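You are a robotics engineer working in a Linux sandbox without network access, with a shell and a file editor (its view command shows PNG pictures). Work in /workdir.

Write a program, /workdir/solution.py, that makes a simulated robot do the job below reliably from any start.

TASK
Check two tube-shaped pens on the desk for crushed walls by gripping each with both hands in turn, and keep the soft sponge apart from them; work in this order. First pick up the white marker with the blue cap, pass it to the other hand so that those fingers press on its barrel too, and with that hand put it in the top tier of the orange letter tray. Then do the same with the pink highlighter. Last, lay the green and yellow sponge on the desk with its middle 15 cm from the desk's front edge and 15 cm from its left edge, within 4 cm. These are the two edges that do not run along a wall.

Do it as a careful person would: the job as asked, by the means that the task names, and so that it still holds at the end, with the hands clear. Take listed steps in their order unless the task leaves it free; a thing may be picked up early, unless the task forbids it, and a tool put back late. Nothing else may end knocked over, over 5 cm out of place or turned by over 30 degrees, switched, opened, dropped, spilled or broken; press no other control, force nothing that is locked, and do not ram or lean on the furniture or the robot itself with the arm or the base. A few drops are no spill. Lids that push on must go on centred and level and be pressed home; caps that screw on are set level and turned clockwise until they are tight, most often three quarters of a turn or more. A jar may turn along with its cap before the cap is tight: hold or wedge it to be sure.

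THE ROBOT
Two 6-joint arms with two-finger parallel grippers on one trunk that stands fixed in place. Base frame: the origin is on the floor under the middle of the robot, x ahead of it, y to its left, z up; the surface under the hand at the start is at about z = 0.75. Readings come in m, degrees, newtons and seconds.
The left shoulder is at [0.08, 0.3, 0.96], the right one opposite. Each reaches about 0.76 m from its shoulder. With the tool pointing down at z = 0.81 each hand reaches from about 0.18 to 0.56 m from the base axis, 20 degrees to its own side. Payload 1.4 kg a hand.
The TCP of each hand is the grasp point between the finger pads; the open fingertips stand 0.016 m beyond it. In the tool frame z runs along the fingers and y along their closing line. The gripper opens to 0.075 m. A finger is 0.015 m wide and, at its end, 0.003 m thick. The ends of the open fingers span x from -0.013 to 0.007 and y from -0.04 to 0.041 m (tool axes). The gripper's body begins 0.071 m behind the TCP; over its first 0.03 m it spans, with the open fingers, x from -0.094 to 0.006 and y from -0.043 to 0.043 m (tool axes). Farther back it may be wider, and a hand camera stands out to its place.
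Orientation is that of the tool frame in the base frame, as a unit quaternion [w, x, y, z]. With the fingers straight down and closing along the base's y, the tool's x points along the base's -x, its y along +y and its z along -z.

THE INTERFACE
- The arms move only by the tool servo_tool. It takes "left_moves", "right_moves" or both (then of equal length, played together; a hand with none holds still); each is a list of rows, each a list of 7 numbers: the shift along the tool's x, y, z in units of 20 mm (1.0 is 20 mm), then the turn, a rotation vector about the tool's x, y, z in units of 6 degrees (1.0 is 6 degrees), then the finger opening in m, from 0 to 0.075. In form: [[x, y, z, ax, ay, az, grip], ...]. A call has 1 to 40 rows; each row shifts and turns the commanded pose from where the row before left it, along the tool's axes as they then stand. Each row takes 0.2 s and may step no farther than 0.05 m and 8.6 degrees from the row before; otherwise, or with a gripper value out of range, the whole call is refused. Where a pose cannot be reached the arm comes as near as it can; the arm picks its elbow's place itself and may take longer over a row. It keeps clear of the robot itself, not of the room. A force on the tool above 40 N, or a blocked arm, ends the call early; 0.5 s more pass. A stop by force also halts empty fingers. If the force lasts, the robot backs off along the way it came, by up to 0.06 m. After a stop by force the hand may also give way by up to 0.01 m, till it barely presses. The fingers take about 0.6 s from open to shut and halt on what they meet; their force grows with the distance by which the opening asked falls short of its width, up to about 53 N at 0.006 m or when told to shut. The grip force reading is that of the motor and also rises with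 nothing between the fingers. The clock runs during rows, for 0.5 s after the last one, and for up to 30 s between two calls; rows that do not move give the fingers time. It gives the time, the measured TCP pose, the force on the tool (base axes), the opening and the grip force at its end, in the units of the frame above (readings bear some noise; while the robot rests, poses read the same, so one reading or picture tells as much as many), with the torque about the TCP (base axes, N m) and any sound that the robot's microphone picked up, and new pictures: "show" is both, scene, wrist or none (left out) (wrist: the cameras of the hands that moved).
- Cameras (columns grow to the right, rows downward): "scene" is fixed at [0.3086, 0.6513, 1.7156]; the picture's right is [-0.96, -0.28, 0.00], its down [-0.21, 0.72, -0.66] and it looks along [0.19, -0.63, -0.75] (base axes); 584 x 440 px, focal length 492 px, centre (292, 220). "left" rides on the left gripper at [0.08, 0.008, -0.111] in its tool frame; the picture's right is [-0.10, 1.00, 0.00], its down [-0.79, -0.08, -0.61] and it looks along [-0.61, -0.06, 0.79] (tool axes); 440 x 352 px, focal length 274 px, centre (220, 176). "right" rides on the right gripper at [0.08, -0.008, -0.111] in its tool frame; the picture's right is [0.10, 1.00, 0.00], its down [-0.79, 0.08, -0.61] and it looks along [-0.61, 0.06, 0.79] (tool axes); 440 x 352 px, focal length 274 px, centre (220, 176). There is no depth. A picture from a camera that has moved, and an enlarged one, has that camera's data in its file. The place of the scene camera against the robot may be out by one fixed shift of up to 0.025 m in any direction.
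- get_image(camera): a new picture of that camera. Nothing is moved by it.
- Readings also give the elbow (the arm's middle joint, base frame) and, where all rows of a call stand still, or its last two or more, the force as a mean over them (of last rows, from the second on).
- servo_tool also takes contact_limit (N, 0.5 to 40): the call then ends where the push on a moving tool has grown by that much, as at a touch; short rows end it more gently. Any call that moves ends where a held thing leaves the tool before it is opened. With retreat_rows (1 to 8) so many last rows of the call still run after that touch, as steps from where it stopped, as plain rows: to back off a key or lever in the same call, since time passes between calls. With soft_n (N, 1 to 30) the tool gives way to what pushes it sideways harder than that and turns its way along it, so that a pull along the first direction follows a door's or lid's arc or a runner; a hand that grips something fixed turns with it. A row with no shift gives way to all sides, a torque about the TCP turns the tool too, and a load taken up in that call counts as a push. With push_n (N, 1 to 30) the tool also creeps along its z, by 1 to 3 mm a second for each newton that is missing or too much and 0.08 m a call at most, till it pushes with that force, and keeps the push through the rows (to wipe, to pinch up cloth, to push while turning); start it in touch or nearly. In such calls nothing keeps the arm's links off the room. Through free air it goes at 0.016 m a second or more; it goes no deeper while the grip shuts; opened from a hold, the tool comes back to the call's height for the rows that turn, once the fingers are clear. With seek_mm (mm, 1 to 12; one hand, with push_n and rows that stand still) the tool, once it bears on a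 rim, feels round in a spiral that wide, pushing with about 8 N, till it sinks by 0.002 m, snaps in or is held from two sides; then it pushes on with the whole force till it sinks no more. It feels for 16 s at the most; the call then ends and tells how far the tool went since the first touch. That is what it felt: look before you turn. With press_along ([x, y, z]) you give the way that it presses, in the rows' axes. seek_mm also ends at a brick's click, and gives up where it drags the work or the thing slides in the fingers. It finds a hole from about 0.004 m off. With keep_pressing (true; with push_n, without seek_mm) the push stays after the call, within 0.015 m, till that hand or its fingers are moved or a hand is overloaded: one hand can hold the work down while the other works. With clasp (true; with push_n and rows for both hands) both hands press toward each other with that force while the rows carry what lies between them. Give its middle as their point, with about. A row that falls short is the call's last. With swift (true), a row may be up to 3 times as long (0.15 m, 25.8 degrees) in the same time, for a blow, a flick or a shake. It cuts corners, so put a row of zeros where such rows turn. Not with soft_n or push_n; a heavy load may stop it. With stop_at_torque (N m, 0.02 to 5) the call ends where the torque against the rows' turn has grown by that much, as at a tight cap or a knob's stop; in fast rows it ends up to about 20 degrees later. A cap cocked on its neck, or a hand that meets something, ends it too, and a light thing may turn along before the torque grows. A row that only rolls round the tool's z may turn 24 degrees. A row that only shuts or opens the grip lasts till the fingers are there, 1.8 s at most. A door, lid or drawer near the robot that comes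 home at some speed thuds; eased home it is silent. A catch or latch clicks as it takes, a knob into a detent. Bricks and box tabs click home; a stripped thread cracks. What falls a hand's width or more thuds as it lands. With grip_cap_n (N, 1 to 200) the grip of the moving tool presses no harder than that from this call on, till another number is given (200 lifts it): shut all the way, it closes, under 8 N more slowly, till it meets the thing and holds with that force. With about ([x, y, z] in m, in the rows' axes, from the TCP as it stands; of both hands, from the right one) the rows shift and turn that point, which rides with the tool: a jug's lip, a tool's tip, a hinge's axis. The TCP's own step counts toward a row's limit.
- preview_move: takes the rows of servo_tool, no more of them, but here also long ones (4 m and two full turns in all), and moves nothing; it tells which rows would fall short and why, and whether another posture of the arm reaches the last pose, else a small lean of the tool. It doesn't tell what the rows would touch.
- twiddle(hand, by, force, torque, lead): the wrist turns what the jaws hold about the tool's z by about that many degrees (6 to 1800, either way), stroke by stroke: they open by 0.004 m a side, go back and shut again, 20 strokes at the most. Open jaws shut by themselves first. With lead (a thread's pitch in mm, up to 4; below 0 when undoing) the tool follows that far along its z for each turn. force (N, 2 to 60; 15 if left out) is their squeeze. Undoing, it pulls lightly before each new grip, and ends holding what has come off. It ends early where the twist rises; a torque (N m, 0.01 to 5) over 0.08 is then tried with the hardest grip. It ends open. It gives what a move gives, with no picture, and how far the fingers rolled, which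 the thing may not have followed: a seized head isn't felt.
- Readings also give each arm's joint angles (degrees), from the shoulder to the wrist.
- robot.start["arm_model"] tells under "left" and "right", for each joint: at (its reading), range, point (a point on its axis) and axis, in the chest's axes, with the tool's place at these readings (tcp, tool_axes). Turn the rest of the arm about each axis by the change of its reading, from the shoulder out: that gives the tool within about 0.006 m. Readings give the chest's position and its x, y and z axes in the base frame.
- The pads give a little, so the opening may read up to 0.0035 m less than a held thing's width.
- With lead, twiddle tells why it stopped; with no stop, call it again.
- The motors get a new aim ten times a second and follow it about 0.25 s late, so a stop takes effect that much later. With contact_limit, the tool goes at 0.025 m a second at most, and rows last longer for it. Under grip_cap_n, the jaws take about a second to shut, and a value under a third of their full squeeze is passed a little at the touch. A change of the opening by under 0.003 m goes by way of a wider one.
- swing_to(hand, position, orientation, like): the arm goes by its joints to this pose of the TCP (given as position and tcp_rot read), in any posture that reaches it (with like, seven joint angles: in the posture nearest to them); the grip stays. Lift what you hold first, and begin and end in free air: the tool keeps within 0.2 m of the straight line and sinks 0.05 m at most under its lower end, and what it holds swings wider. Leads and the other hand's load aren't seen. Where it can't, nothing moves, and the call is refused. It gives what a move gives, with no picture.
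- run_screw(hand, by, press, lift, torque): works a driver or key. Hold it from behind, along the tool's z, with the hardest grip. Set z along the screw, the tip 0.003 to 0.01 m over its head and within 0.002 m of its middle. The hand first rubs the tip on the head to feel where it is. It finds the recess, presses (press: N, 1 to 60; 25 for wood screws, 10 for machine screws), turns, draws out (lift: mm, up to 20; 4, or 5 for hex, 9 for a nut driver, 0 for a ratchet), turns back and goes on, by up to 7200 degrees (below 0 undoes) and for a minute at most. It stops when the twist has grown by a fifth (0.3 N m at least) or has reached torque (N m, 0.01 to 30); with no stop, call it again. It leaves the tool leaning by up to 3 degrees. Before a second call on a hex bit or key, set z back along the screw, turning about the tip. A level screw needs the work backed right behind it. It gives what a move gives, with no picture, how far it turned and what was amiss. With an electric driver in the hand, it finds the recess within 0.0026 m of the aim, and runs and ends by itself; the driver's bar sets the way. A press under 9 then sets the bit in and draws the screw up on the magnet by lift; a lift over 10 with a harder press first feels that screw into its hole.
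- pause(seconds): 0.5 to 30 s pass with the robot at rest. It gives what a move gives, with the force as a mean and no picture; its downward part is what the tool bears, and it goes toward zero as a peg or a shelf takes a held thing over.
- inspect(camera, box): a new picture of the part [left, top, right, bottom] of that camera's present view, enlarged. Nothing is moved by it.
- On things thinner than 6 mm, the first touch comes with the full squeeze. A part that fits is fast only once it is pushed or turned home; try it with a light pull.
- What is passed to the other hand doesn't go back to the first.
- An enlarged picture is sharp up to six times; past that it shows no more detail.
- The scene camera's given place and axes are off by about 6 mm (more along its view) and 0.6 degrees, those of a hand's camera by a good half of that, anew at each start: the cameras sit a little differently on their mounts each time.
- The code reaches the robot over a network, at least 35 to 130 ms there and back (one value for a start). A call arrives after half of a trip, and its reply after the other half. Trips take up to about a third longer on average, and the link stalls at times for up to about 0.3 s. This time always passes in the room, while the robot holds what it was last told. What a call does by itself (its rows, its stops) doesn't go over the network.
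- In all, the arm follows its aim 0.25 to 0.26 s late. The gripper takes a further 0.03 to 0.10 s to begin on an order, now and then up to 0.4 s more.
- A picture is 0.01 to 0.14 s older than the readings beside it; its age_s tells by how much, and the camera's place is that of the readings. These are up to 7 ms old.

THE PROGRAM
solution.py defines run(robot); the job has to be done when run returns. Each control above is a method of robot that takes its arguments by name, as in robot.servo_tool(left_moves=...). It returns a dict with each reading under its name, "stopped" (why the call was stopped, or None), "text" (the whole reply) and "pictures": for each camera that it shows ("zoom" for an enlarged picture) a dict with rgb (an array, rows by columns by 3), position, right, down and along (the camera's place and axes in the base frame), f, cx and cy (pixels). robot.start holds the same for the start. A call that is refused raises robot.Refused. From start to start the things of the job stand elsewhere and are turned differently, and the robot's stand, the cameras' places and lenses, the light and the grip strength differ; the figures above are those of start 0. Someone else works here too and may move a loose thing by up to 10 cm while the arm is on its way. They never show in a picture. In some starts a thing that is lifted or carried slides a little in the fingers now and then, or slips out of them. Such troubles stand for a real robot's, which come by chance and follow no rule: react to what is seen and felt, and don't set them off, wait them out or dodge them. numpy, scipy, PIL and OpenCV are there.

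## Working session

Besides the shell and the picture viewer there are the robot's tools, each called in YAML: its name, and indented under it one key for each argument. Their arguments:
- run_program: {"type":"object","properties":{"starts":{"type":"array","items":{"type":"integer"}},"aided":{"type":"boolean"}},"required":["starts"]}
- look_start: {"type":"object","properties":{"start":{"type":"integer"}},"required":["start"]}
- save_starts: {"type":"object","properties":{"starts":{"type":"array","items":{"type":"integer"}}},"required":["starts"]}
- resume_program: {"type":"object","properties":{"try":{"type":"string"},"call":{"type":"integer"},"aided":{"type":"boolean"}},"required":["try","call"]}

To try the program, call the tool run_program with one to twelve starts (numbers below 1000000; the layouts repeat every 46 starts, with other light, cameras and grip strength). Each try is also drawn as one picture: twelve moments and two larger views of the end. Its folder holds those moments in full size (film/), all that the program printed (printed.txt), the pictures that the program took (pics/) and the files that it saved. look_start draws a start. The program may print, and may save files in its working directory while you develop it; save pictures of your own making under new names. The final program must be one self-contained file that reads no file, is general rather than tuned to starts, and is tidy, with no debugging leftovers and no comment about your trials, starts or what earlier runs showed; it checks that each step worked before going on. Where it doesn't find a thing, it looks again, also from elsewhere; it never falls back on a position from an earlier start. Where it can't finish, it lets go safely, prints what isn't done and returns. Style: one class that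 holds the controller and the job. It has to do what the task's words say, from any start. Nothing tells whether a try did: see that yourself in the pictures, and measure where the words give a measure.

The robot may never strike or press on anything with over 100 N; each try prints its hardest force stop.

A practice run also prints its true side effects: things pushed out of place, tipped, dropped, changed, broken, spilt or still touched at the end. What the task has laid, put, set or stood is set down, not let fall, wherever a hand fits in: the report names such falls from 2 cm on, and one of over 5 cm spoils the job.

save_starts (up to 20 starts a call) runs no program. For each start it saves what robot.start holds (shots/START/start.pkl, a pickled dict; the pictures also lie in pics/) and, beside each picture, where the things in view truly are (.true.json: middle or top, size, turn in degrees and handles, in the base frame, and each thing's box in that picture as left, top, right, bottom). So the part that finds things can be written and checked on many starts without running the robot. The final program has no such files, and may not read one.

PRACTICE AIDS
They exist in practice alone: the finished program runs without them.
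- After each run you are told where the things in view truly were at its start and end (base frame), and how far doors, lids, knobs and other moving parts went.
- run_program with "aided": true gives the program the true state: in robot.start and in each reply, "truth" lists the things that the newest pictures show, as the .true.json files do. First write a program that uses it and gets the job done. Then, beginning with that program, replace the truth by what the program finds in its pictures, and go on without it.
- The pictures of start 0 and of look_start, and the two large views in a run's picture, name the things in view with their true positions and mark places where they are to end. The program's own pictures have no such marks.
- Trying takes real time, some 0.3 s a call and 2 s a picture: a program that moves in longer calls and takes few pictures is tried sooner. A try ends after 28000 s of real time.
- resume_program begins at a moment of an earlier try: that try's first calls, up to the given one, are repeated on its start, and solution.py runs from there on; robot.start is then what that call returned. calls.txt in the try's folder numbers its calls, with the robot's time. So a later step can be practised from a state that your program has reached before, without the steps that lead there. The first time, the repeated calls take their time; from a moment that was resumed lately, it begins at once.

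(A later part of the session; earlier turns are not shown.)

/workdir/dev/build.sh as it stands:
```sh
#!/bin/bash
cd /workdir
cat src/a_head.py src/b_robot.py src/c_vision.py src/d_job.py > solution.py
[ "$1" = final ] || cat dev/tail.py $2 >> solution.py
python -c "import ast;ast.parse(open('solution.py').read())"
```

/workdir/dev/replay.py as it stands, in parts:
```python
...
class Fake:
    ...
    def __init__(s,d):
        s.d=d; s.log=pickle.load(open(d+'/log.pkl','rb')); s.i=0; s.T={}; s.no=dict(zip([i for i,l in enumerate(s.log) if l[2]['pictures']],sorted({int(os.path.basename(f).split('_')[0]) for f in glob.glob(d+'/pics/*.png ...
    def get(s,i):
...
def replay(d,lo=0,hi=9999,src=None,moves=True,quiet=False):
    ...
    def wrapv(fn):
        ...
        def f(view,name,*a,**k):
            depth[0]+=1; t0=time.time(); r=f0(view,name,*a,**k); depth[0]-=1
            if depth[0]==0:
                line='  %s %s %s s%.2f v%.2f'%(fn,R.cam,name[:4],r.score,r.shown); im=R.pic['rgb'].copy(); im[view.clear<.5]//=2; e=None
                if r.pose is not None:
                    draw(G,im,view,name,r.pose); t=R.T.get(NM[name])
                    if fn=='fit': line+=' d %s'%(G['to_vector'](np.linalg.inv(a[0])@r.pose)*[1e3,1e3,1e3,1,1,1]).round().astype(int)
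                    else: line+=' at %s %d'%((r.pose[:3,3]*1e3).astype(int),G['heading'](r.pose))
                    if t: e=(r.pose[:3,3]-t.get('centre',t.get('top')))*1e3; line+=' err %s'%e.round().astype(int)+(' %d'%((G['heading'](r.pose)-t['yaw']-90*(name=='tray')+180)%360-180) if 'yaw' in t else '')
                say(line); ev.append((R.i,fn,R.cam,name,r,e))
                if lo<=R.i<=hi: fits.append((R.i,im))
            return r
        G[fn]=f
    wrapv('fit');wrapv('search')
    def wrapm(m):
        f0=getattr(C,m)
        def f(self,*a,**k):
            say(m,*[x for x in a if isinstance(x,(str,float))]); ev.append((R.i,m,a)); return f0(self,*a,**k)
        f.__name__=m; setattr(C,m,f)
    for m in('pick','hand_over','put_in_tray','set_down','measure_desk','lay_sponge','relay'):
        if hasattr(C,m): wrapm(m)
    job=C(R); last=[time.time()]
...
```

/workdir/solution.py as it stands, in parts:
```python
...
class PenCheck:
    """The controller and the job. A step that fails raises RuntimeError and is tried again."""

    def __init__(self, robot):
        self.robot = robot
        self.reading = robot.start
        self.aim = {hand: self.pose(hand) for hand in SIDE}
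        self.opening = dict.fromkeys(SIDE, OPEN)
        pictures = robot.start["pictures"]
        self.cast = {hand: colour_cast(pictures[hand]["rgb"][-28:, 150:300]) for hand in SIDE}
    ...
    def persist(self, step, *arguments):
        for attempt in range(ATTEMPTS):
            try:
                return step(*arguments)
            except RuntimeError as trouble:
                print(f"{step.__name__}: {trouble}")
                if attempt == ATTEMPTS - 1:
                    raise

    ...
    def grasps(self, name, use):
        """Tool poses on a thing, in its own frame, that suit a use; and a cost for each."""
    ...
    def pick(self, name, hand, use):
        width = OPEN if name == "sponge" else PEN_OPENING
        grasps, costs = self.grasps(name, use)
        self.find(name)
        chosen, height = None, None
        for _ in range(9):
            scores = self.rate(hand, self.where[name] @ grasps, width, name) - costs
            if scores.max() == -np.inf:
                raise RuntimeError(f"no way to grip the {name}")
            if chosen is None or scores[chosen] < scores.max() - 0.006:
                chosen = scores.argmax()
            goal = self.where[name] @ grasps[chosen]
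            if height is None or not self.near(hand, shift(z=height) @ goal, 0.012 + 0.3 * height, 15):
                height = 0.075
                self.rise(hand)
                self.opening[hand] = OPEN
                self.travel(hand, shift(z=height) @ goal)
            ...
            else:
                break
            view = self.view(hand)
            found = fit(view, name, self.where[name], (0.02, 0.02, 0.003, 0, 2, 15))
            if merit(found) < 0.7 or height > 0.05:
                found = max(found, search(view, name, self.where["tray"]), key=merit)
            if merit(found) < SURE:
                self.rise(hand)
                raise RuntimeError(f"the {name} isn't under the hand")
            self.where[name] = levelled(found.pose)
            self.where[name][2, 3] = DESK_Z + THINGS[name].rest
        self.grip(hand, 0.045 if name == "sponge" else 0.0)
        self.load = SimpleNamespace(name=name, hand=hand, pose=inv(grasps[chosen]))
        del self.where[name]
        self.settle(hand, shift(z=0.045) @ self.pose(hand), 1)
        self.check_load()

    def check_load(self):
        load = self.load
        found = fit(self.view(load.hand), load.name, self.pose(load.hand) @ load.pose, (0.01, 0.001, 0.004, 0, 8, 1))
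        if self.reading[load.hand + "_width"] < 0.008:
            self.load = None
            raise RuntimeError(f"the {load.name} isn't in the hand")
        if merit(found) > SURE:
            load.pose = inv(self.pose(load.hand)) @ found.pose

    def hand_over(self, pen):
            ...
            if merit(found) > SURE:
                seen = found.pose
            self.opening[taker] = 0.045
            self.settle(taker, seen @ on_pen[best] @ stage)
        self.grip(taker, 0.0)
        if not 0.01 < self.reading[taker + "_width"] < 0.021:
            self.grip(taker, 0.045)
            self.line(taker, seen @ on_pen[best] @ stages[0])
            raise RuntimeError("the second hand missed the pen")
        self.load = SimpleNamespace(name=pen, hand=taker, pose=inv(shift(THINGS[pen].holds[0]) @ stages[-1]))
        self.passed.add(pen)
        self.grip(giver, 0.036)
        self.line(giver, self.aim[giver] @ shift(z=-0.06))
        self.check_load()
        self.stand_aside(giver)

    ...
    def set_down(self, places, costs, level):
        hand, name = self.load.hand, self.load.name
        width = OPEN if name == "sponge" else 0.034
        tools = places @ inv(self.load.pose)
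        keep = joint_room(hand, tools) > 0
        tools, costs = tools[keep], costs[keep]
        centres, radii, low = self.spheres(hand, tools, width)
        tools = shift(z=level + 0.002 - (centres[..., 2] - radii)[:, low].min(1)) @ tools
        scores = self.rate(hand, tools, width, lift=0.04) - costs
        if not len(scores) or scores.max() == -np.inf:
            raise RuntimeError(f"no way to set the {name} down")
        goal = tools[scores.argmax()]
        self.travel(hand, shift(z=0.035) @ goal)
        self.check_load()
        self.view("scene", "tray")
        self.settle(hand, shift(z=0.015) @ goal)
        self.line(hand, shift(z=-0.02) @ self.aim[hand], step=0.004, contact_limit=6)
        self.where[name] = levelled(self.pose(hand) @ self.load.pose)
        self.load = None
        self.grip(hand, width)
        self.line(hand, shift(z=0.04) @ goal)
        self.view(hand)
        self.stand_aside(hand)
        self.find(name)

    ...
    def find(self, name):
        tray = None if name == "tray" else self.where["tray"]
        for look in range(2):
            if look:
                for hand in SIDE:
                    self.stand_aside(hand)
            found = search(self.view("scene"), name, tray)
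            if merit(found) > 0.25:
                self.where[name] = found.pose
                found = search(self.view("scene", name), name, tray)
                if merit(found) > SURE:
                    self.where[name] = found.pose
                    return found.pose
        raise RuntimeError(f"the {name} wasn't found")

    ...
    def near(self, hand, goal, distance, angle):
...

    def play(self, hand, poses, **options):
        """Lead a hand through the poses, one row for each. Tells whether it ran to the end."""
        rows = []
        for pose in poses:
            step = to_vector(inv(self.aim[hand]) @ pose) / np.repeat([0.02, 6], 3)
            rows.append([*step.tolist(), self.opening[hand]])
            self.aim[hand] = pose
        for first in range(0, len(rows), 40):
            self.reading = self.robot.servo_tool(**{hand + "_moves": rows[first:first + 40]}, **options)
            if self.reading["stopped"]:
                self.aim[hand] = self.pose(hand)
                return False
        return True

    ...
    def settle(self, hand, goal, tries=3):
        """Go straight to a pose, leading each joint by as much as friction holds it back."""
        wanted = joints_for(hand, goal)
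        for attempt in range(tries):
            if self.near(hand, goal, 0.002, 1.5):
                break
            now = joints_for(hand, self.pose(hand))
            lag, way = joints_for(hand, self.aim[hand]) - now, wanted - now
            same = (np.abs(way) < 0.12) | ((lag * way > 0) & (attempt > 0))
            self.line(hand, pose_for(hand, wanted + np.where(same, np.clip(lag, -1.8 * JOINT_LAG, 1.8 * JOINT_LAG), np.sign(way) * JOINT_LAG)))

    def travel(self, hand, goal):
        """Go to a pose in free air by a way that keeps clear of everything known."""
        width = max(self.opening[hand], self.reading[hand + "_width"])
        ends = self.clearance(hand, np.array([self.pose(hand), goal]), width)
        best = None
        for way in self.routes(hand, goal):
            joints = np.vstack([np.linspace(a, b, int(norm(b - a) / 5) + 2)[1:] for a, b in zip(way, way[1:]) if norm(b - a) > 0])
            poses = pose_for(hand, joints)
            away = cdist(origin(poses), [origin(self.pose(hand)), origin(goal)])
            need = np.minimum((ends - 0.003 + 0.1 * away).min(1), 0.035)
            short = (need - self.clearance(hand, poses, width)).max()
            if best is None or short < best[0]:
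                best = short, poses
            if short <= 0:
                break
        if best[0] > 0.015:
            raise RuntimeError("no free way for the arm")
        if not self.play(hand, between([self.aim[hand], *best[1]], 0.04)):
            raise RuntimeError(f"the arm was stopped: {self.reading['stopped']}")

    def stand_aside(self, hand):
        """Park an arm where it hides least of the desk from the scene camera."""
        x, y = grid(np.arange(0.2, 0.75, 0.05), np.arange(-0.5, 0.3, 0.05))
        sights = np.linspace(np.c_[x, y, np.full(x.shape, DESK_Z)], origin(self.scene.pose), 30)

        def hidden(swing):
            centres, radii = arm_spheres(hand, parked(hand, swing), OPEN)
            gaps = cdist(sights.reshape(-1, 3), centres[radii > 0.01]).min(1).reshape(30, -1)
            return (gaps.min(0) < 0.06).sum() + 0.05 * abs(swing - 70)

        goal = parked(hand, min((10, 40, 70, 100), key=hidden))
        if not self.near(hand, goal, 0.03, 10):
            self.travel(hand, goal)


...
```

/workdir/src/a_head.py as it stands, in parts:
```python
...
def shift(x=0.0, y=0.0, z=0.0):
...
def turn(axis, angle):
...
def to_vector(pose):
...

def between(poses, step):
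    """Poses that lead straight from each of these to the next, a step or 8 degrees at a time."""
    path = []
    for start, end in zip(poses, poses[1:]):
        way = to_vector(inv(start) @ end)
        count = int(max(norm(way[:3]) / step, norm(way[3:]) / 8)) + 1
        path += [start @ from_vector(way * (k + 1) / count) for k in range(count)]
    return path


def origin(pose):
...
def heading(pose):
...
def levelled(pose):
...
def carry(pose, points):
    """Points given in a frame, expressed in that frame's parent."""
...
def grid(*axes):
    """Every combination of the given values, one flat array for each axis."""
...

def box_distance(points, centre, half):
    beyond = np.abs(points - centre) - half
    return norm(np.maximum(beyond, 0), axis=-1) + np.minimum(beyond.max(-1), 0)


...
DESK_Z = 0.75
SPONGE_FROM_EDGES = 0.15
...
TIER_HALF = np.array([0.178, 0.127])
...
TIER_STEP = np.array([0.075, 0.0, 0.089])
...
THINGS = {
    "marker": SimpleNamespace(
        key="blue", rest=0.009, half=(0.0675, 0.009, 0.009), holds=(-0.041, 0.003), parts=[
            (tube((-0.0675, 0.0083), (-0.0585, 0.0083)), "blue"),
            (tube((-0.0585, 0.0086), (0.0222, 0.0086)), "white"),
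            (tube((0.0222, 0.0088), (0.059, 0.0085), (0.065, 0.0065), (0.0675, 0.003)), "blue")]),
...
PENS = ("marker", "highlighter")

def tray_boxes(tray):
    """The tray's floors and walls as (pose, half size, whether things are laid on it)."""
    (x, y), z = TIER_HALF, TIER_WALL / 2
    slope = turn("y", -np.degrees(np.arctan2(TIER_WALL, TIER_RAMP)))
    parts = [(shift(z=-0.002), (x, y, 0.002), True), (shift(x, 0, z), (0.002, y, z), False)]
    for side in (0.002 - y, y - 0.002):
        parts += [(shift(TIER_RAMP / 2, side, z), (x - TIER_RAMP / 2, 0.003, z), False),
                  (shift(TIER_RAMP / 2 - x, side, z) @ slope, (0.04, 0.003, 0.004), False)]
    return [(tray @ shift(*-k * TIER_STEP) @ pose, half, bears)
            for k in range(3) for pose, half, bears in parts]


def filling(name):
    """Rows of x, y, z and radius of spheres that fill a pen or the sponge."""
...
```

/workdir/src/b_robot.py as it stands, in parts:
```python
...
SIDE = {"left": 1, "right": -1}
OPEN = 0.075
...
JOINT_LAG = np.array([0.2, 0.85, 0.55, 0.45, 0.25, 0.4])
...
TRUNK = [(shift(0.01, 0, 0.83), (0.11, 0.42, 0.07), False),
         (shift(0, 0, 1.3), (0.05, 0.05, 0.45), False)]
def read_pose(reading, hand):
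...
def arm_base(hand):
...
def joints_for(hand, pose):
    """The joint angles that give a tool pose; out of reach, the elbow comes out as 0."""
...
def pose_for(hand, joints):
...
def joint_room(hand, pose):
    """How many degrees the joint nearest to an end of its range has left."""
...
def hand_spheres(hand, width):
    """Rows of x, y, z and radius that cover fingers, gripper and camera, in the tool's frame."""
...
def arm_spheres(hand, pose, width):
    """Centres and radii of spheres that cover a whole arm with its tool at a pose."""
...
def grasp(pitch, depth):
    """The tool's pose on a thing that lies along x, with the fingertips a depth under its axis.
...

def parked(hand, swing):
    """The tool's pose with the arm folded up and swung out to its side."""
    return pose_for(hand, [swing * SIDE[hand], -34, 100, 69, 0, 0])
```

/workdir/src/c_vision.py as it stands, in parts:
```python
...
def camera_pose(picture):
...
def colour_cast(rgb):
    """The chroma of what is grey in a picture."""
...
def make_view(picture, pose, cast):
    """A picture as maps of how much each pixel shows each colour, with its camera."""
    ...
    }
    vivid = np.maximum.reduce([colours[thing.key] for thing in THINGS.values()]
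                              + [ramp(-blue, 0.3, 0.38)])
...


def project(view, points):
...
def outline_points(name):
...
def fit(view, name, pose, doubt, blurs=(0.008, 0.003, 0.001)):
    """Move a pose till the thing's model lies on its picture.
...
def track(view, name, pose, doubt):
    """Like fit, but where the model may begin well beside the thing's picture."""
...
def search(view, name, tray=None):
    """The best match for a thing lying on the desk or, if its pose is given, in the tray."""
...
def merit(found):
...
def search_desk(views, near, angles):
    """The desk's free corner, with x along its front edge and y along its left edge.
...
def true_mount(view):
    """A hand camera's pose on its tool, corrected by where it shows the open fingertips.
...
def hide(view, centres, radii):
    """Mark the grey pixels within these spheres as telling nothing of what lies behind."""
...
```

```bash
cd /workdir && python - <<'EOF'
c=open('src/c_vision.py').read()
c=c.replace('''    vivid = np.maximum.reduce([colours[thing.key]''','''    # Where blue blurs into a warm ground it turns grey, which takes a pixel off its outline.
    colours["blue"] = cv2.dilate(colours["blue"], cv2.getStructuringElement(cv2.MORPH_CROSS, (3, 3)))
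    vivid = np.maximum.reduce([colours[thing.key]''')
open('src/c_vision.py','w').write(c)
a=open('src/a_head.py').read()
a=a.replace('''def tray_boxes(tray):
    """The tray's floors and walls as (pose, half size, whether things are laid on it)."""
''','''def boxes(name, pose):
    """A thing as boxes to keep clear of: (pose, half size, whether things are laid on it)."""
    if name == "desk":
        return [(pose @ shift(z=-1), (9, 9, 1), True)]
    if name != "tray":
        return [(pose, THINGS[name].half, False)]
''').replace('''    return [(tray @ shift(*-k * TIER_STEP) @ pose, half, bears)
            for k in range(3) for pose, half, bears in parts]''','''    return [(pose @ shift(*-tier * TIER_STEP) @ part, half, bears)
            for tier in range(3) for part, half, bears in parts]''')
a=a.replace('''def between(poses''','''def near(pose, other, distance, angle):
    miss = to_vector(inv(pose) @ other)
    return norm(miss[:3]) < distance and norm(miss[3:]) < angle


def between(poses''')
open('src/a_head.py','w').write(a)
b=open('src/b_robot.py').read()
b=b.replace('''def parked(hand''','''def grasps(name, use):
    """Tool poses on a lying thing, in its own frame, that suit a use; and a cost for each.

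    To give a pen, the hand leaves its tail free. To put it in the tray, the fingers point
    along it. Merely to move a thing, any grip will do.
    """
    thing = THINGS[name]
    pitches = np.arange(0, 46, 5)
    depth = min(thing.rest - 0.001, 0.011)
    if use == "give":
        flip, pitch = np.transpose([(0, 0), (0, 8), (0, 15), (180, 15), (180, 22), (180, 30),
                                    (180, 38), (180, 45)])
        along, cost = thing.holds[1], 3e-4 * np.abs(pitch - flip / 6)
    elif use == "put":
        flip, pitch = grid([0, 180], [40, 46])
        along, cost = np.where(flip, *thing.holds[::-1]), 5e-5 * flip - 3e-3 * pitch
    else:
        span = thing.half[0] - (0.03 if name == "sponge" else 0.015)
        along, flip, pitch = grid(np.linspace(-span, span, 7), [0, 180], pitches)
        cost = 0.01 * np.abs(along) / span + 2e-4 * pitch
    return shift(along) @ turn("z", flip) @ grasp(pitch, depth), cost


def parked(hand''')
open('src/b_robot.py','w').write(b)
EOF
cat > src/d_job.py <<'EOF'


# ------------------------------------------------------------------ the job

ATTEMPTS = 3
SURE = 0.5
PEN_OPENING, TAKE_OPENING, RELEASE_OPENING, SPONGE_SQUEEZE = 0.04, 0.05, 0.034, 0.053
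TAKE = grasp(66, 0.015)
# The taking hand on its way to a pen's tail: looking from above, behind the tail, on it.
TAKE_STAGES = np.array([shift(-0.045, 0, 0.06) @ grasp(46, 0.015), shift(-0.05) @ TAKE, TAKE])


class PenCheck:
    """The controller and the job. A step that fails raises RuntimeError and is tried again."""

    def __init__(self, robot):
        self.robot = robot
        self.reading = robot.start
        self.aim = {hand: self.pose(hand) for hand in SIDE}
        self.opening = dict.fromkeys(SIDE, OPEN)
        pictures = robot.start["pictures"]
        self.cast = {hand: colour_cast(pictures[hand]["rgb"][-28:, 150:300]) for hand in SIDE}
        self.cast["scene"] = colour_cast(pictures["scene"]["rgb"])
        self.mount = {hand: inv(self.pose(hand)) @ camera_pose(pictures[hand]) for hand in SIDE}
        self.unchecked = set(SIDE)
        self.scene = make_view(pictures["scene"], camera_pose(pictures["scene"]), self.cast["scene"])
        self.where = {"desk": shift(z=DESK_Z)}
        self.giver = self.taker = None
        self.load = None
        self.passed = set()

    def run(self):
        self.survey()
        for pen in PENS:
            self.persist(self.check_pen, pen)
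        self.persist(self.measure_desk)
        self.persist(self.lay_sponge)
        for hand in SIDE:
            self.stand_aside(hand)

    def persist(self, step, *arguments):
        for attempt in range(ATTEMPTS):
            try:
                if self.load:
                    self.check_load()
                return step(*arguments)
            except RuntimeError as trouble:
                print(f"{step.__name__}: {trouble}")
                if attempt == ATTEMPTS - 1:
                    raise

    # Steps

    def survey(self):
        for hand in SIDE:
            self.check_mount(hand, self.robot.start)
            self.line(hand, parked(hand, 0), step=0.03)
        for hand in SIDE:
            self.stand_aside(hand)
        tray = self.find("tray")
        self.taker, self.giver = ("left", "right") if tray[1, 3] > 0 else ("right", "left")
        view = self.view("scene")
        self.place_desk([view])
        for name in (*PENS, "sponge"):
            found = search(view, name, tray)
            if merit(found) > SURE:
                self.where[name] = found.pose

    def check_pen(self, pen):
        if self.load is None:
            self.find(pen)
            self.pick(pen, self.giver, "give")
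        if self.load.hand == self.giver:
            self.hand_over(pen)
        self.put_in_tray(pen)
        self.find(pen)

    def measure_desk(self):
        views = [self.view("scene")]
        for _ in range(3):
            desk = self.where["desk"]
            for point in carry(desk, np.array([[0.22, 0.01, 0], [0.01, 0.22, 0]])):
                views += self.views_over(point)
            self.place_desk(views)
            goal = shift(SPONGE_FROM_EDGES, SPONGE_FROM_EDGES)
            if near(desk @ goal, self.where["desk"] @ goal, 0.04, 8):
                return
        raise RuntimeError("the desk's edges weren't found")

    def lay_sponge(self):
        if self.load is None:
            self.find("sponge")
            self.pick("sponge", self.giver, "move")
        goal = shift(SPONGE_FROM_EDGES, SPONGE_FROM_EDGES)
        self.set_down("desk", goal @ turn("z", np.arange(0, 360, 10)), 0.0)
        self.find("sponge")

    def pick(self, name, hand, use):
        """Come down on a thing in stages, looking at each; grip it and lift it."""
        width = OPEN if name == "sponge" else PEN_OPENING
        grips, costs = grasps(name, use)
        heights = (0.075, 0.015 + 1.6 * THINGS[name].rest, 0.0)
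        chosen, stage = None, None
        for _ in range(10):
            scores = self.rate(hand, self.where[name] @ grips, width, name) - costs
            chosen = self.choose(scores, chosen, f"grip the {name}")
            goal = self.where[name] @ grips[chosen]
            if stage is None or not near(self.pose(hand), shift(z=heights[stage]) @ goal,
                                         0.016 + 0.3 * heights[stage], 15):
                stage = 0
                self.rise(hand, goal[2, 3] + 0.05)
                self.opening[hand] = OPEN
                self.travel(hand, shift(z=heights[0]) @ goal)
            elif stage == 0:
                stage = 1
                self.opening[hand] = width
                self.settle(hand, shift(z=heights[1]) @ goal)
            elif stage == 1:
                stage = 2
                self.settle(hand, shift(z=-0.004) @ goal, step=0.004)
            else:
                break
            view = self.view(hand)
            found = fit(view, name, self.where[name], (0.02, 0.02, 0.003, 0, 2, 15))
            if merit(found) < 0.7 or stage == 0:
                found = max(found, search(view, name, self.where["tray"]), key=merit)
            if merit(found) < SURE:
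                self.rise(hand, goal[2, 3] + 0.05)
                raise RuntimeError(f"the {name} isn't under the hand")
            self.where[name] = levelled(found.pose)
        self.grip(hand, SPONGE_SQUEEZE if name == "sponge" else 0.0)
        self.load = SimpleNamespace(name=name, hand=hand, pose=inv(grips[chosen]))
        del self.where[name]
        self.rise(hand, self.pose(hand)[2, 3] + 0.04)
        self.check_load()
        self.align_scene()

    def hand_over(self, pen):
        giver, taker = self.giver, self.taker
        give, hold = self.plan_handover(pen)
        self.travel(giver, give)
        self.check_load()
        seen = self.pose(giver) @ self.load.pose
        self.opening[taker] = OPEN
        self.travel(taker, seen @ hold @ TAKE_STAGES[0])
        for stage, doubt in zip(TAKE_STAGES[[1, 2, 2]], (0.015, 0.007, 0.004)):
            found = track(self.view(taker), pen, seen, doubt * np.array([0.5, 1, 1, 0, 400, 400]))
            if merit(found) > SURE:
                seen = found.pose
            self.opening[taker] = TAKE_OPENING
            self.settle(taker, seen @ hold @ stage, tries=2)
        self.grip(taker, 0.0)
        if not 0.01 < self.width(taker) < 0.021:
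            self.grip(taker, TAKE_OPENING)
            self.line(taker, seen @ hold @ TAKE_STAGES[1])
            raise RuntimeError("the second hand missed the pen")
        self.load = SimpleNamespace(name=pen, hand=taker, pose=inv(shift(hold[0, 3]) @ TAKE))
        self.passed.add(pen)
        self.grip(giver, PEN_OPENING)
        self.line(giver, self.aim[giver] @ shift(z=-0.06))
        self.check_load()
        self.stand_aside(giver)

    def put_in_tray(self, pen):
        u, v, yaw, roll = grid(np.arange(-0.13, -0.04, 0.01), np.arange(-0.06, 0.061, 0.01),
                               np.arange(-90, 31, 10), np.arange(-30, 31, 15))
        grip = origin(inv(self.load.pose))[0]
        outward = 0 if self.load.pose[2, 0] > 0 else 180
        places = shift(u, v) @ turn("z", yaw + outward) @ turn("x", roll) @ shift(-grip)
        front = carry(places, filling(pen)[:, :3])[..., 0].min(1) + TIER_HALF[0]
        lane = 0.025 if pen == PENS[1] else -0.025
        costs = 2e-4 * np.abs(roll) + 1e-4 * np.abs(yaw) - 0.5 * np.minimum(front, 0.05) + 0.3 * np.abs(v - lane)
        self.set_down("tray", places, costs)

    def set_down(self, support, places, costs):
        """Lay the load at the best of some places, given in the frame of the desk or the tray."""
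        hand, name = self.load.hand, self.load.name
        width = OPEN if name == "sponge" else RELEASE_OPENING
        chosen = None
        for _ in range(4):
            tools = self.where[support] @ places @ inv(self.load.pose)
            tools = shift(z=self.where[support][2, 3] - self.lowest(hand, tools, width)) @ tools
            scores = self.rate(hand, tools, width, lift=0.04) - costs
            arrived = chosen is not None
            chosen = self.choose(scores, chosen, f"set the {name} down")
            above = shift(z=0.035) @ tools[chosen]
            if arrived and near(self.pose(hand), above, 0.025, 10):
                break
            self.travel(hand, above)
            self.check_load()
            if support == "tray":
                self.align_scene()
                self.find("tray")
        self.settle(hand, shift(z=-0.01) @ above, step=0.006)
        self.settle(hand, shift(z=-0.008) @ tools[chosen], step=0.004)
        self.where[name] = levelled(self.pose(hand) @ self.load.pose)
        self.load = None
        self.grip(hand, width)
        self.rise(hand, self.pose(hand)[2, 3] + 0.045)
        self.view(hand)
        self.stand_aside(hand)

    # Seeing

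    def check_mount(self, hand, reply):
        if hand in self.unchecked and self.width(hand) > OPEN - 0.0005:
            mount = true_mount(make_view(reply["pictures"][hand], self.mount[hand], self.cast[hand]))
            if mount is not None:
                self.mount[hand] = mount
                self.unchecked.remove(hand)

    def view(self, camera, name=None, pose=None):
        """A new view; given a thing and its pose, the scene's is enlarged round it."""
        if name is None:
            reply = self.robot.get_image(camera=camera)
            self.check_mount(camera, reply)
            picture = reply["pictures"][camera]
        else:
            pixels = project(self.scene, carry(pose, outline_points(name)))
            box = np.r_[np.clip(pixels.min(0) - 40, 0, self.scene.size - 40),
                        np.clip(pixels.max(0) + 40, 40, self.scene.size)]
            reply = self.robot.inspect(camera=camera, box=box.astype(int).tolist())
            picture = reply["pictures"]["zoom"]
        if camera != "scene":
            return make_view(picture, self.pose(camera) @ self.mount[camera], self.cast[camera])
        view = make_view(picture, self.scene.pose, self.cast[camera])
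        for hand in SIDE:
            centres, radii = arm_spheres(hand, self.pose(hand), self.width(hand))
            hide(view, centres[radii > 0.03], radii[radii > 0.03] + 0.02)
        return view

    def views_over(self, point):
        """The view of a hand that hovers over a point, in a list; empty if neither hand can."""
        yaw, pitch = grid(np.arange(-180, 180, 15), [0, 15, 30, 45])
        poses = shift(*point) @ turn("z", yaw) @ shift(-0.001 * pitch, 0, 0.085) @ grasp(pitch, 0.01)
        scores = {hand: self.rate(hand, poses, OPEN, lift=0.0) - 4e-4 * pitch for hand in SIDE}
        hand = max((self.giver, self.taker), key=lambda hand: scores[hand].max())
        if scores[hand].max() == -np.inf:
            return []
        self.travel(hand, poses[scores[hand].argmax()])
        return [self.view(hand)]

    def find(self, name):
        tray = None if name == "tray" else self.where["tray"]
        for look in range(2):
            if look:
                for hand in SIDE:
                    self.stand_aside(hand)
            found = search(self.view("scene"), name, tray)
            if name != "tray" and merit(found) > SURE / 2:
                found = search(self.view("scene", name, found.pose), name, tray)
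            if merit(found) > SURE:
                self.where[name] = found.pose
                return found.pose
        raise RuntimeError(f"the {name} wasn't found")

    def place_desk(self, views):
        """Find the desk's free corner; the tray's open side tells which edge is the front."""
        angles = heading(self.where["tray"]) - np.arange(55, 126)
        self.where["desk"] = search_desk(views, (0.35, -0.1), angles)

    def check_load(self):
        """Make sure that the load is still held, and see how it lies in the fingers now."""
        load = self.load
        tool = self.pose(load.hand)
        found = fit(self.view(load.hand), load.name, tool @ load.pose, (0.01, 0.001, 0.004, 0, 8, 1))
        if self.width(load.hand) < 0.008:
            self.load = None
            raise RuntimeError(f"the {load.name} isn't in the hand")
        if merit(found) > SURE:
            load.pose = inv(tool) @ found.pose

    def align_scene(self):
        """Shift the scene camera, and what it saw, so that it shows the load where the hand is."""
        name = self.load.name
        held = levelled(self.pose(self.load.hand) @ self.load.pose)
        found = track(self.view("scene", name, held), name, held, (0.014, 0.014, 0, 0, 0, 4))
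        if found.score > 0.6 and found.shown > 0.4:
            correction = shift(*origin(held) - origin(found.pose))
            self.scene.pose = correction @ self.scene.pose
            self.where["tray"] = correction @ self.where["tray"]

    # Planning

    def plan_handover(self, pen):
        """Where the first hand offers the pen, and the second hand's hold in the pen's frame."""
        giver, taker = self.giver, self.taker
        x, y, z, yaw, roll, apart = grid(
            [0.36, 0.42], [-0.2, -0.12, 0.0, 0.1], [0.81, 0.84, 0.88], np.arange(-180, 180, 15),
            np.arange(-75, 76, 15), [-100, -80, 80, 100])
        pens = shift(x, y, z) @ turn("z", yaw) @ turn("x", roll)
        holds = shift(THINGS[pen].holds[0]) @ turn("x", apart)
        gives = pens @ inv(self.load.pose)
        takes = (pens @ holds)[:, None] @ TAKE_STAGES
        room = np.minimum.reduce([joint_room(giver, gives), joint_room(giver, gives @ shift(z=-0.06)),
                                  joint_room(taker, takes).min(1)])
        inside = origin(inv(self.where["desk"]) @ pens)[:, :2].min(1)
        bonus = 4e-4 * np.minimum(room, 25) + 0.1 * np.minimum(inside, 0.15) - 0.1 * z
        scores = np.full(len(pens), -np.inf)
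        for i in sorted(np.flatnonzero(room > 10), key=lambda i: -bonus[i]):
            if bonus[i] + 0.022 > scores.max():
                gap = min(self.clearance(giver, gives[i:i + 1], PEN_OPENING)[0] - 0.01,
                          self.clearance(taker, takes[i], TAKE_OPENING, other=parked(giver, 70)).min() - 0.015,
                          self.clearance(taker, takes[i], TAKE_OPENING, other=gives[i]).min())
                if gap > 0.005:
                    scores[i] = bonus[i] + min(gap, 0.022)
        best = self.choose(scores, None, f"pass the {pen}")
        return gives[best], holds[best]

    def choose(self, scores, earlier, purpose):
        """The index of the best score, or the earlier choice if that is nearly as good."""
        if scores.max() == -np.inf:
            raise RuntimeError(f"no way to {purpose}")
        if earlier is not None and scores[earlier] > scores.max() - 0.006:
            return earlier
        return scores.argmax()

    def lowest(self, hand, poses, width):
        """The height of the lowest point of fingertips and load, for each tool pose."""
        rows = filling(self.load.name)
        tips = hand_spheres(hand, width)
        rows = np.r_[np.c_[carry(self.load.pose, rows[:, :3]), rows[:, 3]], tips[tips[:, 2] > 0]]
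        return (carry(poses, rows[:, :3])[..., 2] - rows[:, 3]).min(-1)

    def clearance(self, hand, poses, width, skip=None, give=0.0, other=None):
        """How near an arm and its load come to anything, for each tool pose.

        skip names a thing to leave out. Fingertips and load count as farther from the desk and
        the tray's floors by give. other is the other hand's pose, if not its present one.
        """
        centres, radii = arm_spheres(hand, poses, width)
        low = radii < 0.007
        if self.load and self.load.hand == hand:
            rows = filling(self.load.name)
            centres = np.concatenate([centres, carry(poses @ self.load.pose, rows[:, :3])], -2)
            radii, low = np.r_[radii, rows[:, 3]], np.r_[low, [True] * len(rows)]
        obstacles = [box for name, pose in self.where.items() if name != skip
                     for box in boxes(name, pose)]
        outer = norm(centres - arm_base(hand), axis=-1) > 0.1
        gaps = [(box_distance(carry(inv(pose), centres), half) - radii + give * bears * low)
                .min(-1, where=outer, initial=1) for pose, half, bears in obstacles + TRUNK]
        partner = "left" if hand == "right" else "right"
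        others, sizes = arm_spheres(partner, self.pose(partner) if other is None else other,
                                    max(self.width(partner), RELEASE_OPENING))
        gaps.append([((cdist(own, others) - sizes).min(1) - radii).min() for own in centres])
        return np.min(gaps, 0)

    def rate(self, hand, poses, width, skip=None, lift=0.07):
        """How good tool poses are to work at, by their clearance and the room in the joints."""
        room = np.minimum(joint_room(hand, poses), joint_room(hand, shift(z=lift) @ poses))
        gap = np.zeros(len(poses))
        gap[room > 3] = self.clearance(hand, poses[room > 3], width, skip, give=0.04)
        return np.where(gap > 0.002, np.minimum(gap, 0.03) + 4e-4 * np.minimum(room, 20), -np.inf)

    def routes(self, hand, goal):
        """Ways to a pose, as lists of joint angles, the shorter ones first."""
        start = self.pose(hand)
        first, last = joints_for(hand, start), joints_for(hand, goal)
        yield [first, last]

        def vias(pose):
            inward = np.r_[(arm_base(hand) - origin(pose))[:2], 0]
            back, up = grid([0, 0.06, 0.13, 0.2], [0, 0.05, 0.1, 0.17, 0.25])
            poses = shift(*np.outer(inward / norm(inward), back)) @ shift(z=up) @ pose
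            return joints_for(hand, poses[(joint_room(hand, poses) > 0) | (back + up == 0)])

        def length(way):
            return norm(np.diff(origin(pose_for(hand, way)), axis=0), axis=1).sum()

        yield from sorted(([first, a, b, last] for a in vias(start) for b in vias(goal)), key=length)

    # Moving

    def pose(self, hand):
        return read_pose(self.reading, hand)

    def width(self, hand):
        return self.reading[hand + "_width"]

    def play(self, hand, poses):
        """Lead a hand through the poses, one row for each."""
        rows = []
        for pose in poses:
            step = to_vector(inv(self.aim[hand]) @ pose) / np.repeat([0.02, 6], 3)
            rows.append([*step.tolist(), self.opening[hand]])
            self.aim[hand] = pose
        for first in range(0, len(rows), 40):
            self.reading = self.robot.servo_tool(**{hand + "_moves": rows[first:first + 40]})
            if self.reading["stopped"]:
                self.aim[hand] = self.pose(hand)
                raise RuntimeError(self.reading["stopped"])

    def grip(self, hand, opening):
        self.opening[hand] = opening
        self.play(hand, [self.aim[hand]] * 3)

    def line(self, hand, goal, step=0.012):
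        self.play(hand, between([self.aim[hand], goal], step))

    def settle(self, hand, goal, step=0.012, tries=1):
        """Go straight to a pose, leading each joint by as much as friction holds it back."""
        wanted = joints_for(hand, goal)
        for attempt in range(tries):
            if near(self.pose(hand), goal, 0.002, 1.5):
                break
            now = joints_for(hand, self.pose(hand))
            lag, way = joints_for(hand, self.aim[hand]) - now, wanted - now
            kept = (np.abs(way) < 0.12) | ((lag * way > 0) & (attempt > 0))
            lead = np.where(kept, np.clip(lag / JOINT_LAG, -1.8, 1.8), np.sign(way))
            self.line(hand, pose_for(hand, wanted + lead * JOINT_LAG), step)

    def rise(self, hand, z):
        if z > self.pose(hand)[2, 3]:
            self.settle(hand, shift(z=z - self.pose(hand)[2, 3]) @ self.pose(hand))

    def travel(self, hand, goal):
        """Go to a pose in free air, by a way that keeps clear of everything known."""
        width = max(self.opening[hand], self.width(hand))
        ends = np.array([self.pose(hand), goal])
        at_ends = self.clearance(hand, ends, width)
        least, path = np.inf, None
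        for way in self.routes(hand, goal):
            poses = pose_for(hand, np.vstack([np.linspace(a, b, int(np.ceil(norm(b - a) / 5)) + 1)[1:]
                                              for a, b in zip(way, way[1:])]))
            need = (at_ends - 0.003 + 0.1 * cdist(origin(poses), origin(ends))).min(1)
            short = (np.minimum(need, 0.035) - self.clearance(hand, poses, width)).max()
            if short < least:
                least, path = short, poses
            if short <= 0:
                break
        if least > 0.015:
            raise RuntimeError("no free way for the arm")
        self.play(hand, between([self.aim[hand], *path], 0.04))

    def stand_aside(self, hand):
        """Park an arm where it hides least of the desk from the scene camera."""
        x, y = grid(np.arange(0.2, 0.75, 0.05), np.arange(-0.5, 0.3, 0.05))
        sights = np.linspace(np.c_[x, y, np.full(x.shape, DESK_Z)], origin(self.scene.pose), 30)

        def hidden(swing):
            centres, radii = arm_spheres(hand, parked(hand, swing), OPEN)
            gaps = cdist(sights.reshape(-1, 3), centres[radii > 0.01]).min(1).reshape(30, -1)
            return (gaps.min(0) < 0.06).sum() + 0.05 * abs(swing - 70)

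        goal = parked(hand, min((10, 40, 70, 100), key=hidden))
        if not near(self.pose(hand), goal, 0.03, 10):
            self.travel(hand, goal)


def run(robot):
    PenCheck(robot).run()
EOF
sed -i 's/def box_distance(points, centre, half):/def box_distance(points, half):/; s/np.abs(points - centre) - half/np.abs(points) - half/' src/a_head.py
sed -i "s/wrapv('fit');wrapv('search')/wrapv('fit');wrapv('search');wrapv('track')/; s/if fn=='fit':/if fn!='search':/" dev/replay.py
dev/build.sh dev
```

```text
(no output)
```

run_program:
  starts: [0,1,3]
  aided: true

```text
start 0: the program crashed; ended at 72 s after 40 calls; force stops 0; side effects: letter tray was pushed out of place; marker blue is still touched; tray third is still touched; picture: runs/011_start0/film.png
truly, at the start (base frame, m): marker pen middle [0.506, -0.353, 0.759], turned 60.0 degrees; third letter tray top [0.772, 0.103, 0.934], turned -46.0 degrees; highlighter middle [0.268, -0.364, 0.758], turned 77.0 degrees; sponge middle [0.46, -0.148, 0.766]; desk top top [0.894, -0.377, 0.75], turned -45.0 degrees; eraser middle [0.383, -0.494, 0.756], turned -45.0 degrees; lower front tray link middle [0.636, -0.03, 0.825], turned to 0.0 degrees (shut 0.0, open 39.0); upper front tray link middle [0.689, 0.022, 0.914], turned to 0.0 degrees (shut 0.0, open 39.0); second tray tier middle [0.735, 0.067, 0.856], turned to 0.0 degrees (shut 0.0, open 39.0); three-tier letter tray middle [0.666, -0.001, 0.784], turned -46.0 degrees; lower rear tray link middle [0.758, 0.09, 0.825], turned to 0.0 degrees (shut 0.0, open 39.0); third tray tier middle [0.788, 0.119, 0.945], turned to 0.0 degrees (shut 0.0, open 39.0); upper rear tray link middle [0.811, 0.142, 0.914], turned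 to 0.0 degrees (shut 0.0, open 39.0); voucher file cover middle [0.818, -0.353, 0.752], turned to -0.0 degrees (shut 101.0, open 0.0)
truly, at the end (base frame, m): marker pen middle [0.699, 0.019, 0.937], turned -3.0 degrees; third letter tray top [0.83, 0.13, 0.933], turned -45.0 degrees; highlighter middle [0.268, -0.364, 0.758], turned 77.0 degrees; sponge middle [0.46, -0.148, 0.766]; desk top top [0.894, -0.377, 0.75], turned -45.0 degrees; upper front tray link middle [0.747, 0.047, 0.928], turned to -0.0 degrees (shut 0.0, open 39.0); lower front tray link middle [0.687, -0.014, 0.85], turned to -0.0 degrees (shut 0.0, open 39.0); second tray tier middle [0.786, 0.086, 0.862], turned to 0.0 degrees (shut 0.0, open 39.0); three-tier letter tray middle [0.712, 0.011, 0.804], turned -45.0 degrees; lower rear tray link middle [0.807, 0.106, 0.828], turned to -0.0 degrees (shut 0.0, open 39.0); third tray tier middle [0.847, 0.146, 0.941], turned to 0.0 degrees (shut 0.0, open 39.0); upper rear tray link middle [0.867, 0.167, 0.906], turned to -0.0 degrees (shut 0.0, open 39.0); eraser middle [0.383, -0.494, 0.756], turned -45.0 degrees; bill file cover middle [1.024, -0.055, 0.752], turned to -0.0 degrees (shut 101.0, open 0.0)
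truly, parts that move: lower front tray link turns from 0 (shut) to 39 (open) degrees: 0 at the start, 0 to 0 on the way, -0 at the end; upper front tray link turns from 0 (shut) to 39 (open) degrees: 0 at the start, 0 to 0 on the way, -0 at the end; second tray tier turns from 0 (shut) to 39 (open) degrees: 0 at the start, 0 to 0 on the way, 0 at the end; lower rear tray link turns from 0 (shut) to 39 (open) degrees: 0 at the start, 0 to 0 on the way, -0 at the end; third tray tier turns from 0 (shut) to 39 (open) degrees: 0 at the start, 0 to 0 on the way, 0 at the end; upper rear tray link turns from 0 (shut) to 39 (open) degrees: 0 at the start, 0 to 0 on the way, -0 at the end; voucher file cover turns from 101 (shut) to 0 (open) degrees: -0 at the start, -0 to -0 on the way, -0 at the end; voucher file spine turns from 90 (shut) to 0 (open) degrees: 0 at the start, 0 to 0 on the way, 0 at the end
check_pen: no way to set the marker down
check_pen: no way to set the marker down
check_pen: no way to set the marker down
Traceback (most recent call last):
  File "solution.py", line 1054, in run
    _run(p)
    ~~~~^^^
  File "solution.py", line 1036, in run
    PenCheck(robot).run()
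    ~~~~~~~~~~~~~~~~~~~^^
  File "solution.py", line 620, in run
    self.persist(self.check_pen, pen)
    ~~~~~~~~~~~~^^^^^^^^^^^^^^^^^^^^^
  File "solution.py", line 631, in persist
    return step(*arguments)
  File "solution.py", line 660, in check_pen
    self.put_in_tray(pen)
    ~~~~~~~~~~~~~~~~^^^^^
  File "solution.py", line 758, in put_in_tray
    self.set_down("tray", places, costs)
    ~~~~~~~~~~~~~^^^^^^^^^^^^^^^^^^^^^^^
  File "solution.py", line 770, in set_down
    chosen = self.choose(scores, chosen, f"set the {name} down")
  File "solution.py", line 898, in choose
    raise RuntimeError(f"no way to {purpose}")
RuntimeError: no way to set the marker down

start 1: the program ran to its end; ended at 233 s after 122 calls; force stops 0; side effects: none; picture: runs/011_start1/film.png
truly, at the start (base frame, m): marker pen middle [0.388, -0.227, 0.759], turned -52.0 degrees; third letter tray top [0.771, 0.243, 0.934], turned -46.0 degrees; highlighter middle [0.259, -0.171, 0.758], turned -114.0 degrees; sponge middle [0.44, 0.013, 0.766]; eraser middle [0.383, -0.354, 0.756], turned -45.0 degrees; lower front tray link middle [0.636, 0.11, 0.825], turned to 0.0 degrees (shut 0.0, open 39.0); upper front tray link middle [0.689, 0.162, 0.914], turned to 0.0 degrees (shut 0.0, open 39.0); three-tier letter tray middle [0.665, 0.138, 0.784], turned -46.0 degrees; second tray tier middle [0.734, 0.206, 0.856], turned to 0.0 degrees (shut 0.0, open 39.0); lower rear tray link middle [0.758, 0.229, 0.825], turned to 0.0 degrees (shut 0.0, open 39.0); third tray tier middle [0.787, 0.258, 0.945], turned to 0.0 degrees (shut 0.0, open 39.0); upper rear tray link middle [0.811, 0.282, 0.914], turned to 0.0 degrees (shut 0.0, open 39.0); voucher file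 cover middle [0.818, -0.282, 0.752], turned to -0.0 degrees (shut 101.0, open 0.0)
truly, at the end (base frame, m): marker pen middle [0.738, 0.174, 0.942], turned 29.0 degrees; third letter tray top [0.771, 0.243, 0.934], turned -46.0 degrees; highlighter middle [0.726, 0.25, 0.943], turned 44.0 degrees; sponge middle [0.317, -0.212, 0.766]; eraser middle [0.383, -0.354, 0.756], turned -45.0 degrees
truly, parts that move: lower front tray link turns from 0 (shut) to 39 (open) degrees: 0 at the start, 0 to 0 on the way, 0 at the end; upper front tray link turns from 0 (shut) to 39 (open) degrees: 0 at the start, 0 to 0 on the way, 0 at the end; second tray tier turns from 0 (shut) to 39 (open) degrees: 0 at the start, 0 to 0 on the way, 0 at the end; lower rear tray link turns from 0 (shut) to 39 (open) degrees: 0 at the start, 0 to 0 on the way, 0 at the end; third tray tier turns from 0 (shut) to 39 (open) degrees: 0 at the start, 0 to 0 on the way, 0 at the end; upper rear tray link turns from 0 (shut) to 39 (open) degrees: 0 at the start, 0 to 0 on the way, 0 at the end; voucher file cover turns from 101 (shut) to 0 (open) degrees: -0 at the start, -0 to -0 on the way, -0 at the end; bill file cover turns from 101 (shut) to 0 (open) degrees: -0 at the start, -0 to -0 on the way, -0 at the end

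start 3: the program crashed; ended at 24 s after 16 calls; force stops 0; side effects: none; picture: runs/011_start3/film.png
truly, at the start (base frame, m): marker pen middle [0.579, -0.24, 0.759], turned 25.0 degrees; third letter tray top [0.809, 0.212, 0.934], turned -46.0 degrees; highlighter middle [0.525, -0.191, 0.758], turned -131.0 degrees; sponge middle [0.518, -0.057, 0.766]; desk top top [0.929, -0.271, 0.75], turned -45.0 degrees; eraser middle [0.421, -0.385, 0.756], turned -45.0 degrees; lower front tray link middle [0.674, 0.078, 0.825], turned to 0.0 degrees (shut 0.0, open 39.0); upper front tray link middle [0.727, 0.131, 0.914], turned to 0.0 degrees (shut 0.0, open 39.0); three-tier letter tray middle [0.703, 0.107, 0.784], turned -46.0 degrees; second tray tier middle [0.772, 0.175, 0.856], turned to 0.0 degrees (shut 0.0, open 39.0); lower rear tray link middle [0.796, 0.198, 0.825], turned to 0.0 degrees (shut 0.0, open 39.0); third tray tier middle [0.825, 0.227, 0.945], turned to 0.0 degrees (shut 0.0, open 39.0)
truly, at the end (base frame, m): marker pen middle [0.614, -0.196, 0.759], turned 30.0 degrees; third letter tray top [0.809, 0.212, 0.934], turned -46.0 degrees; highlighter middle [0.525, -0.191, 0.758], turned -131.0 degrees; sponge middle [0.518, -0.057, 0.766]; desk top top [0.929, -0.271, 0.75], turned -45.0 degrees; eraser middle [0.421, -0.385, 0.756], turned -45.0 degrees; voucher file cover middle [0.854, -0.247, 0.752], turned to -0.0 degrees (shut 101.0, open 0.0); lower front tray link middle [0.674, 0.078, 0.825], turned to 0.0 degrees (shut 0.0, open 39.0); three-tier letter tray middle [0.703, 0.107, 0.784], turned -46.0 degrees; upper front tray link middle [0.727, 0.131, 0.914], turned to 0.0 degrees (shut 0.0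, open 39.0); voucher file spine middle [0.983, -0.369, 0.751], turned to 0.0 degrees (shut 90.0, open 0.0)
truly, parts that move: lower front tray link turns from 0 (shut) to 39 (open) degrees: 0 at the start, 0 to 0 on the way, 0 at the end; upper front tray link turns from 0 (shut) to 39 (open) degrees: 0 at the start, 0 to 0 on the way, 0 at the end; second tray tier turns from 0 (shut) to 39 (open) degrees: 0 at the start, 0 to 0 on the way, 0 at the end; lower rear tray link turns from 0 (shut) to 39 (open) degrees: 0 at the start, 0 to 0 on the way, 0 at the end; third tray tier turns from 0 (shut) to 39 (open) degrees: 0 at the start, 0 to 0 on the way, 0 at the end; voucher file cover turns from 101 (shut) to 0 (open) degrees: -0 at the start, -0 to -0 on the way, -0 at the end; voucher file spine turns from 90 (shut) to 0 (open) degrees: 0 at the start, 0 to 0 on the way, 0 at the end
check_pen: no way to grip the marker
check_pen: no way to grip the marker
check_pen: no way to grip the marker
Traceback (most recent call last):
  File "solution.py", line 1054, in run
    _run(p)
    ~~~~^^^
  File "solution.py", line 1036, in run
    PenCheck(robot).run()
    ~~~~~~~~~~~~~~~~~~~^^
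  File "solution.py", line 620, in run
    self.persist(self.check_pen, pen)
    ~~~~~~~~~~~~^^^^^^^^^^^^^^^^^^^^^
  File "solution.py", line 631, in persist
    return step(*arguments)
  File "solution.py", line 657, in check_pen
    self.pick(pen, self.giver, "give")
    ~~~~~~~~~^^^^^^^^^^^^^^^^^^^^^^^^^
  File "solution.py", line 691, in pick
    chosen = self.choose(scores, chosen, f"grip the {name}")
  File "solution.py", line 898, in choose
    raise RuntimeError(f"no way to {purpose}")
RuntimeError: no way to grip the marker
```

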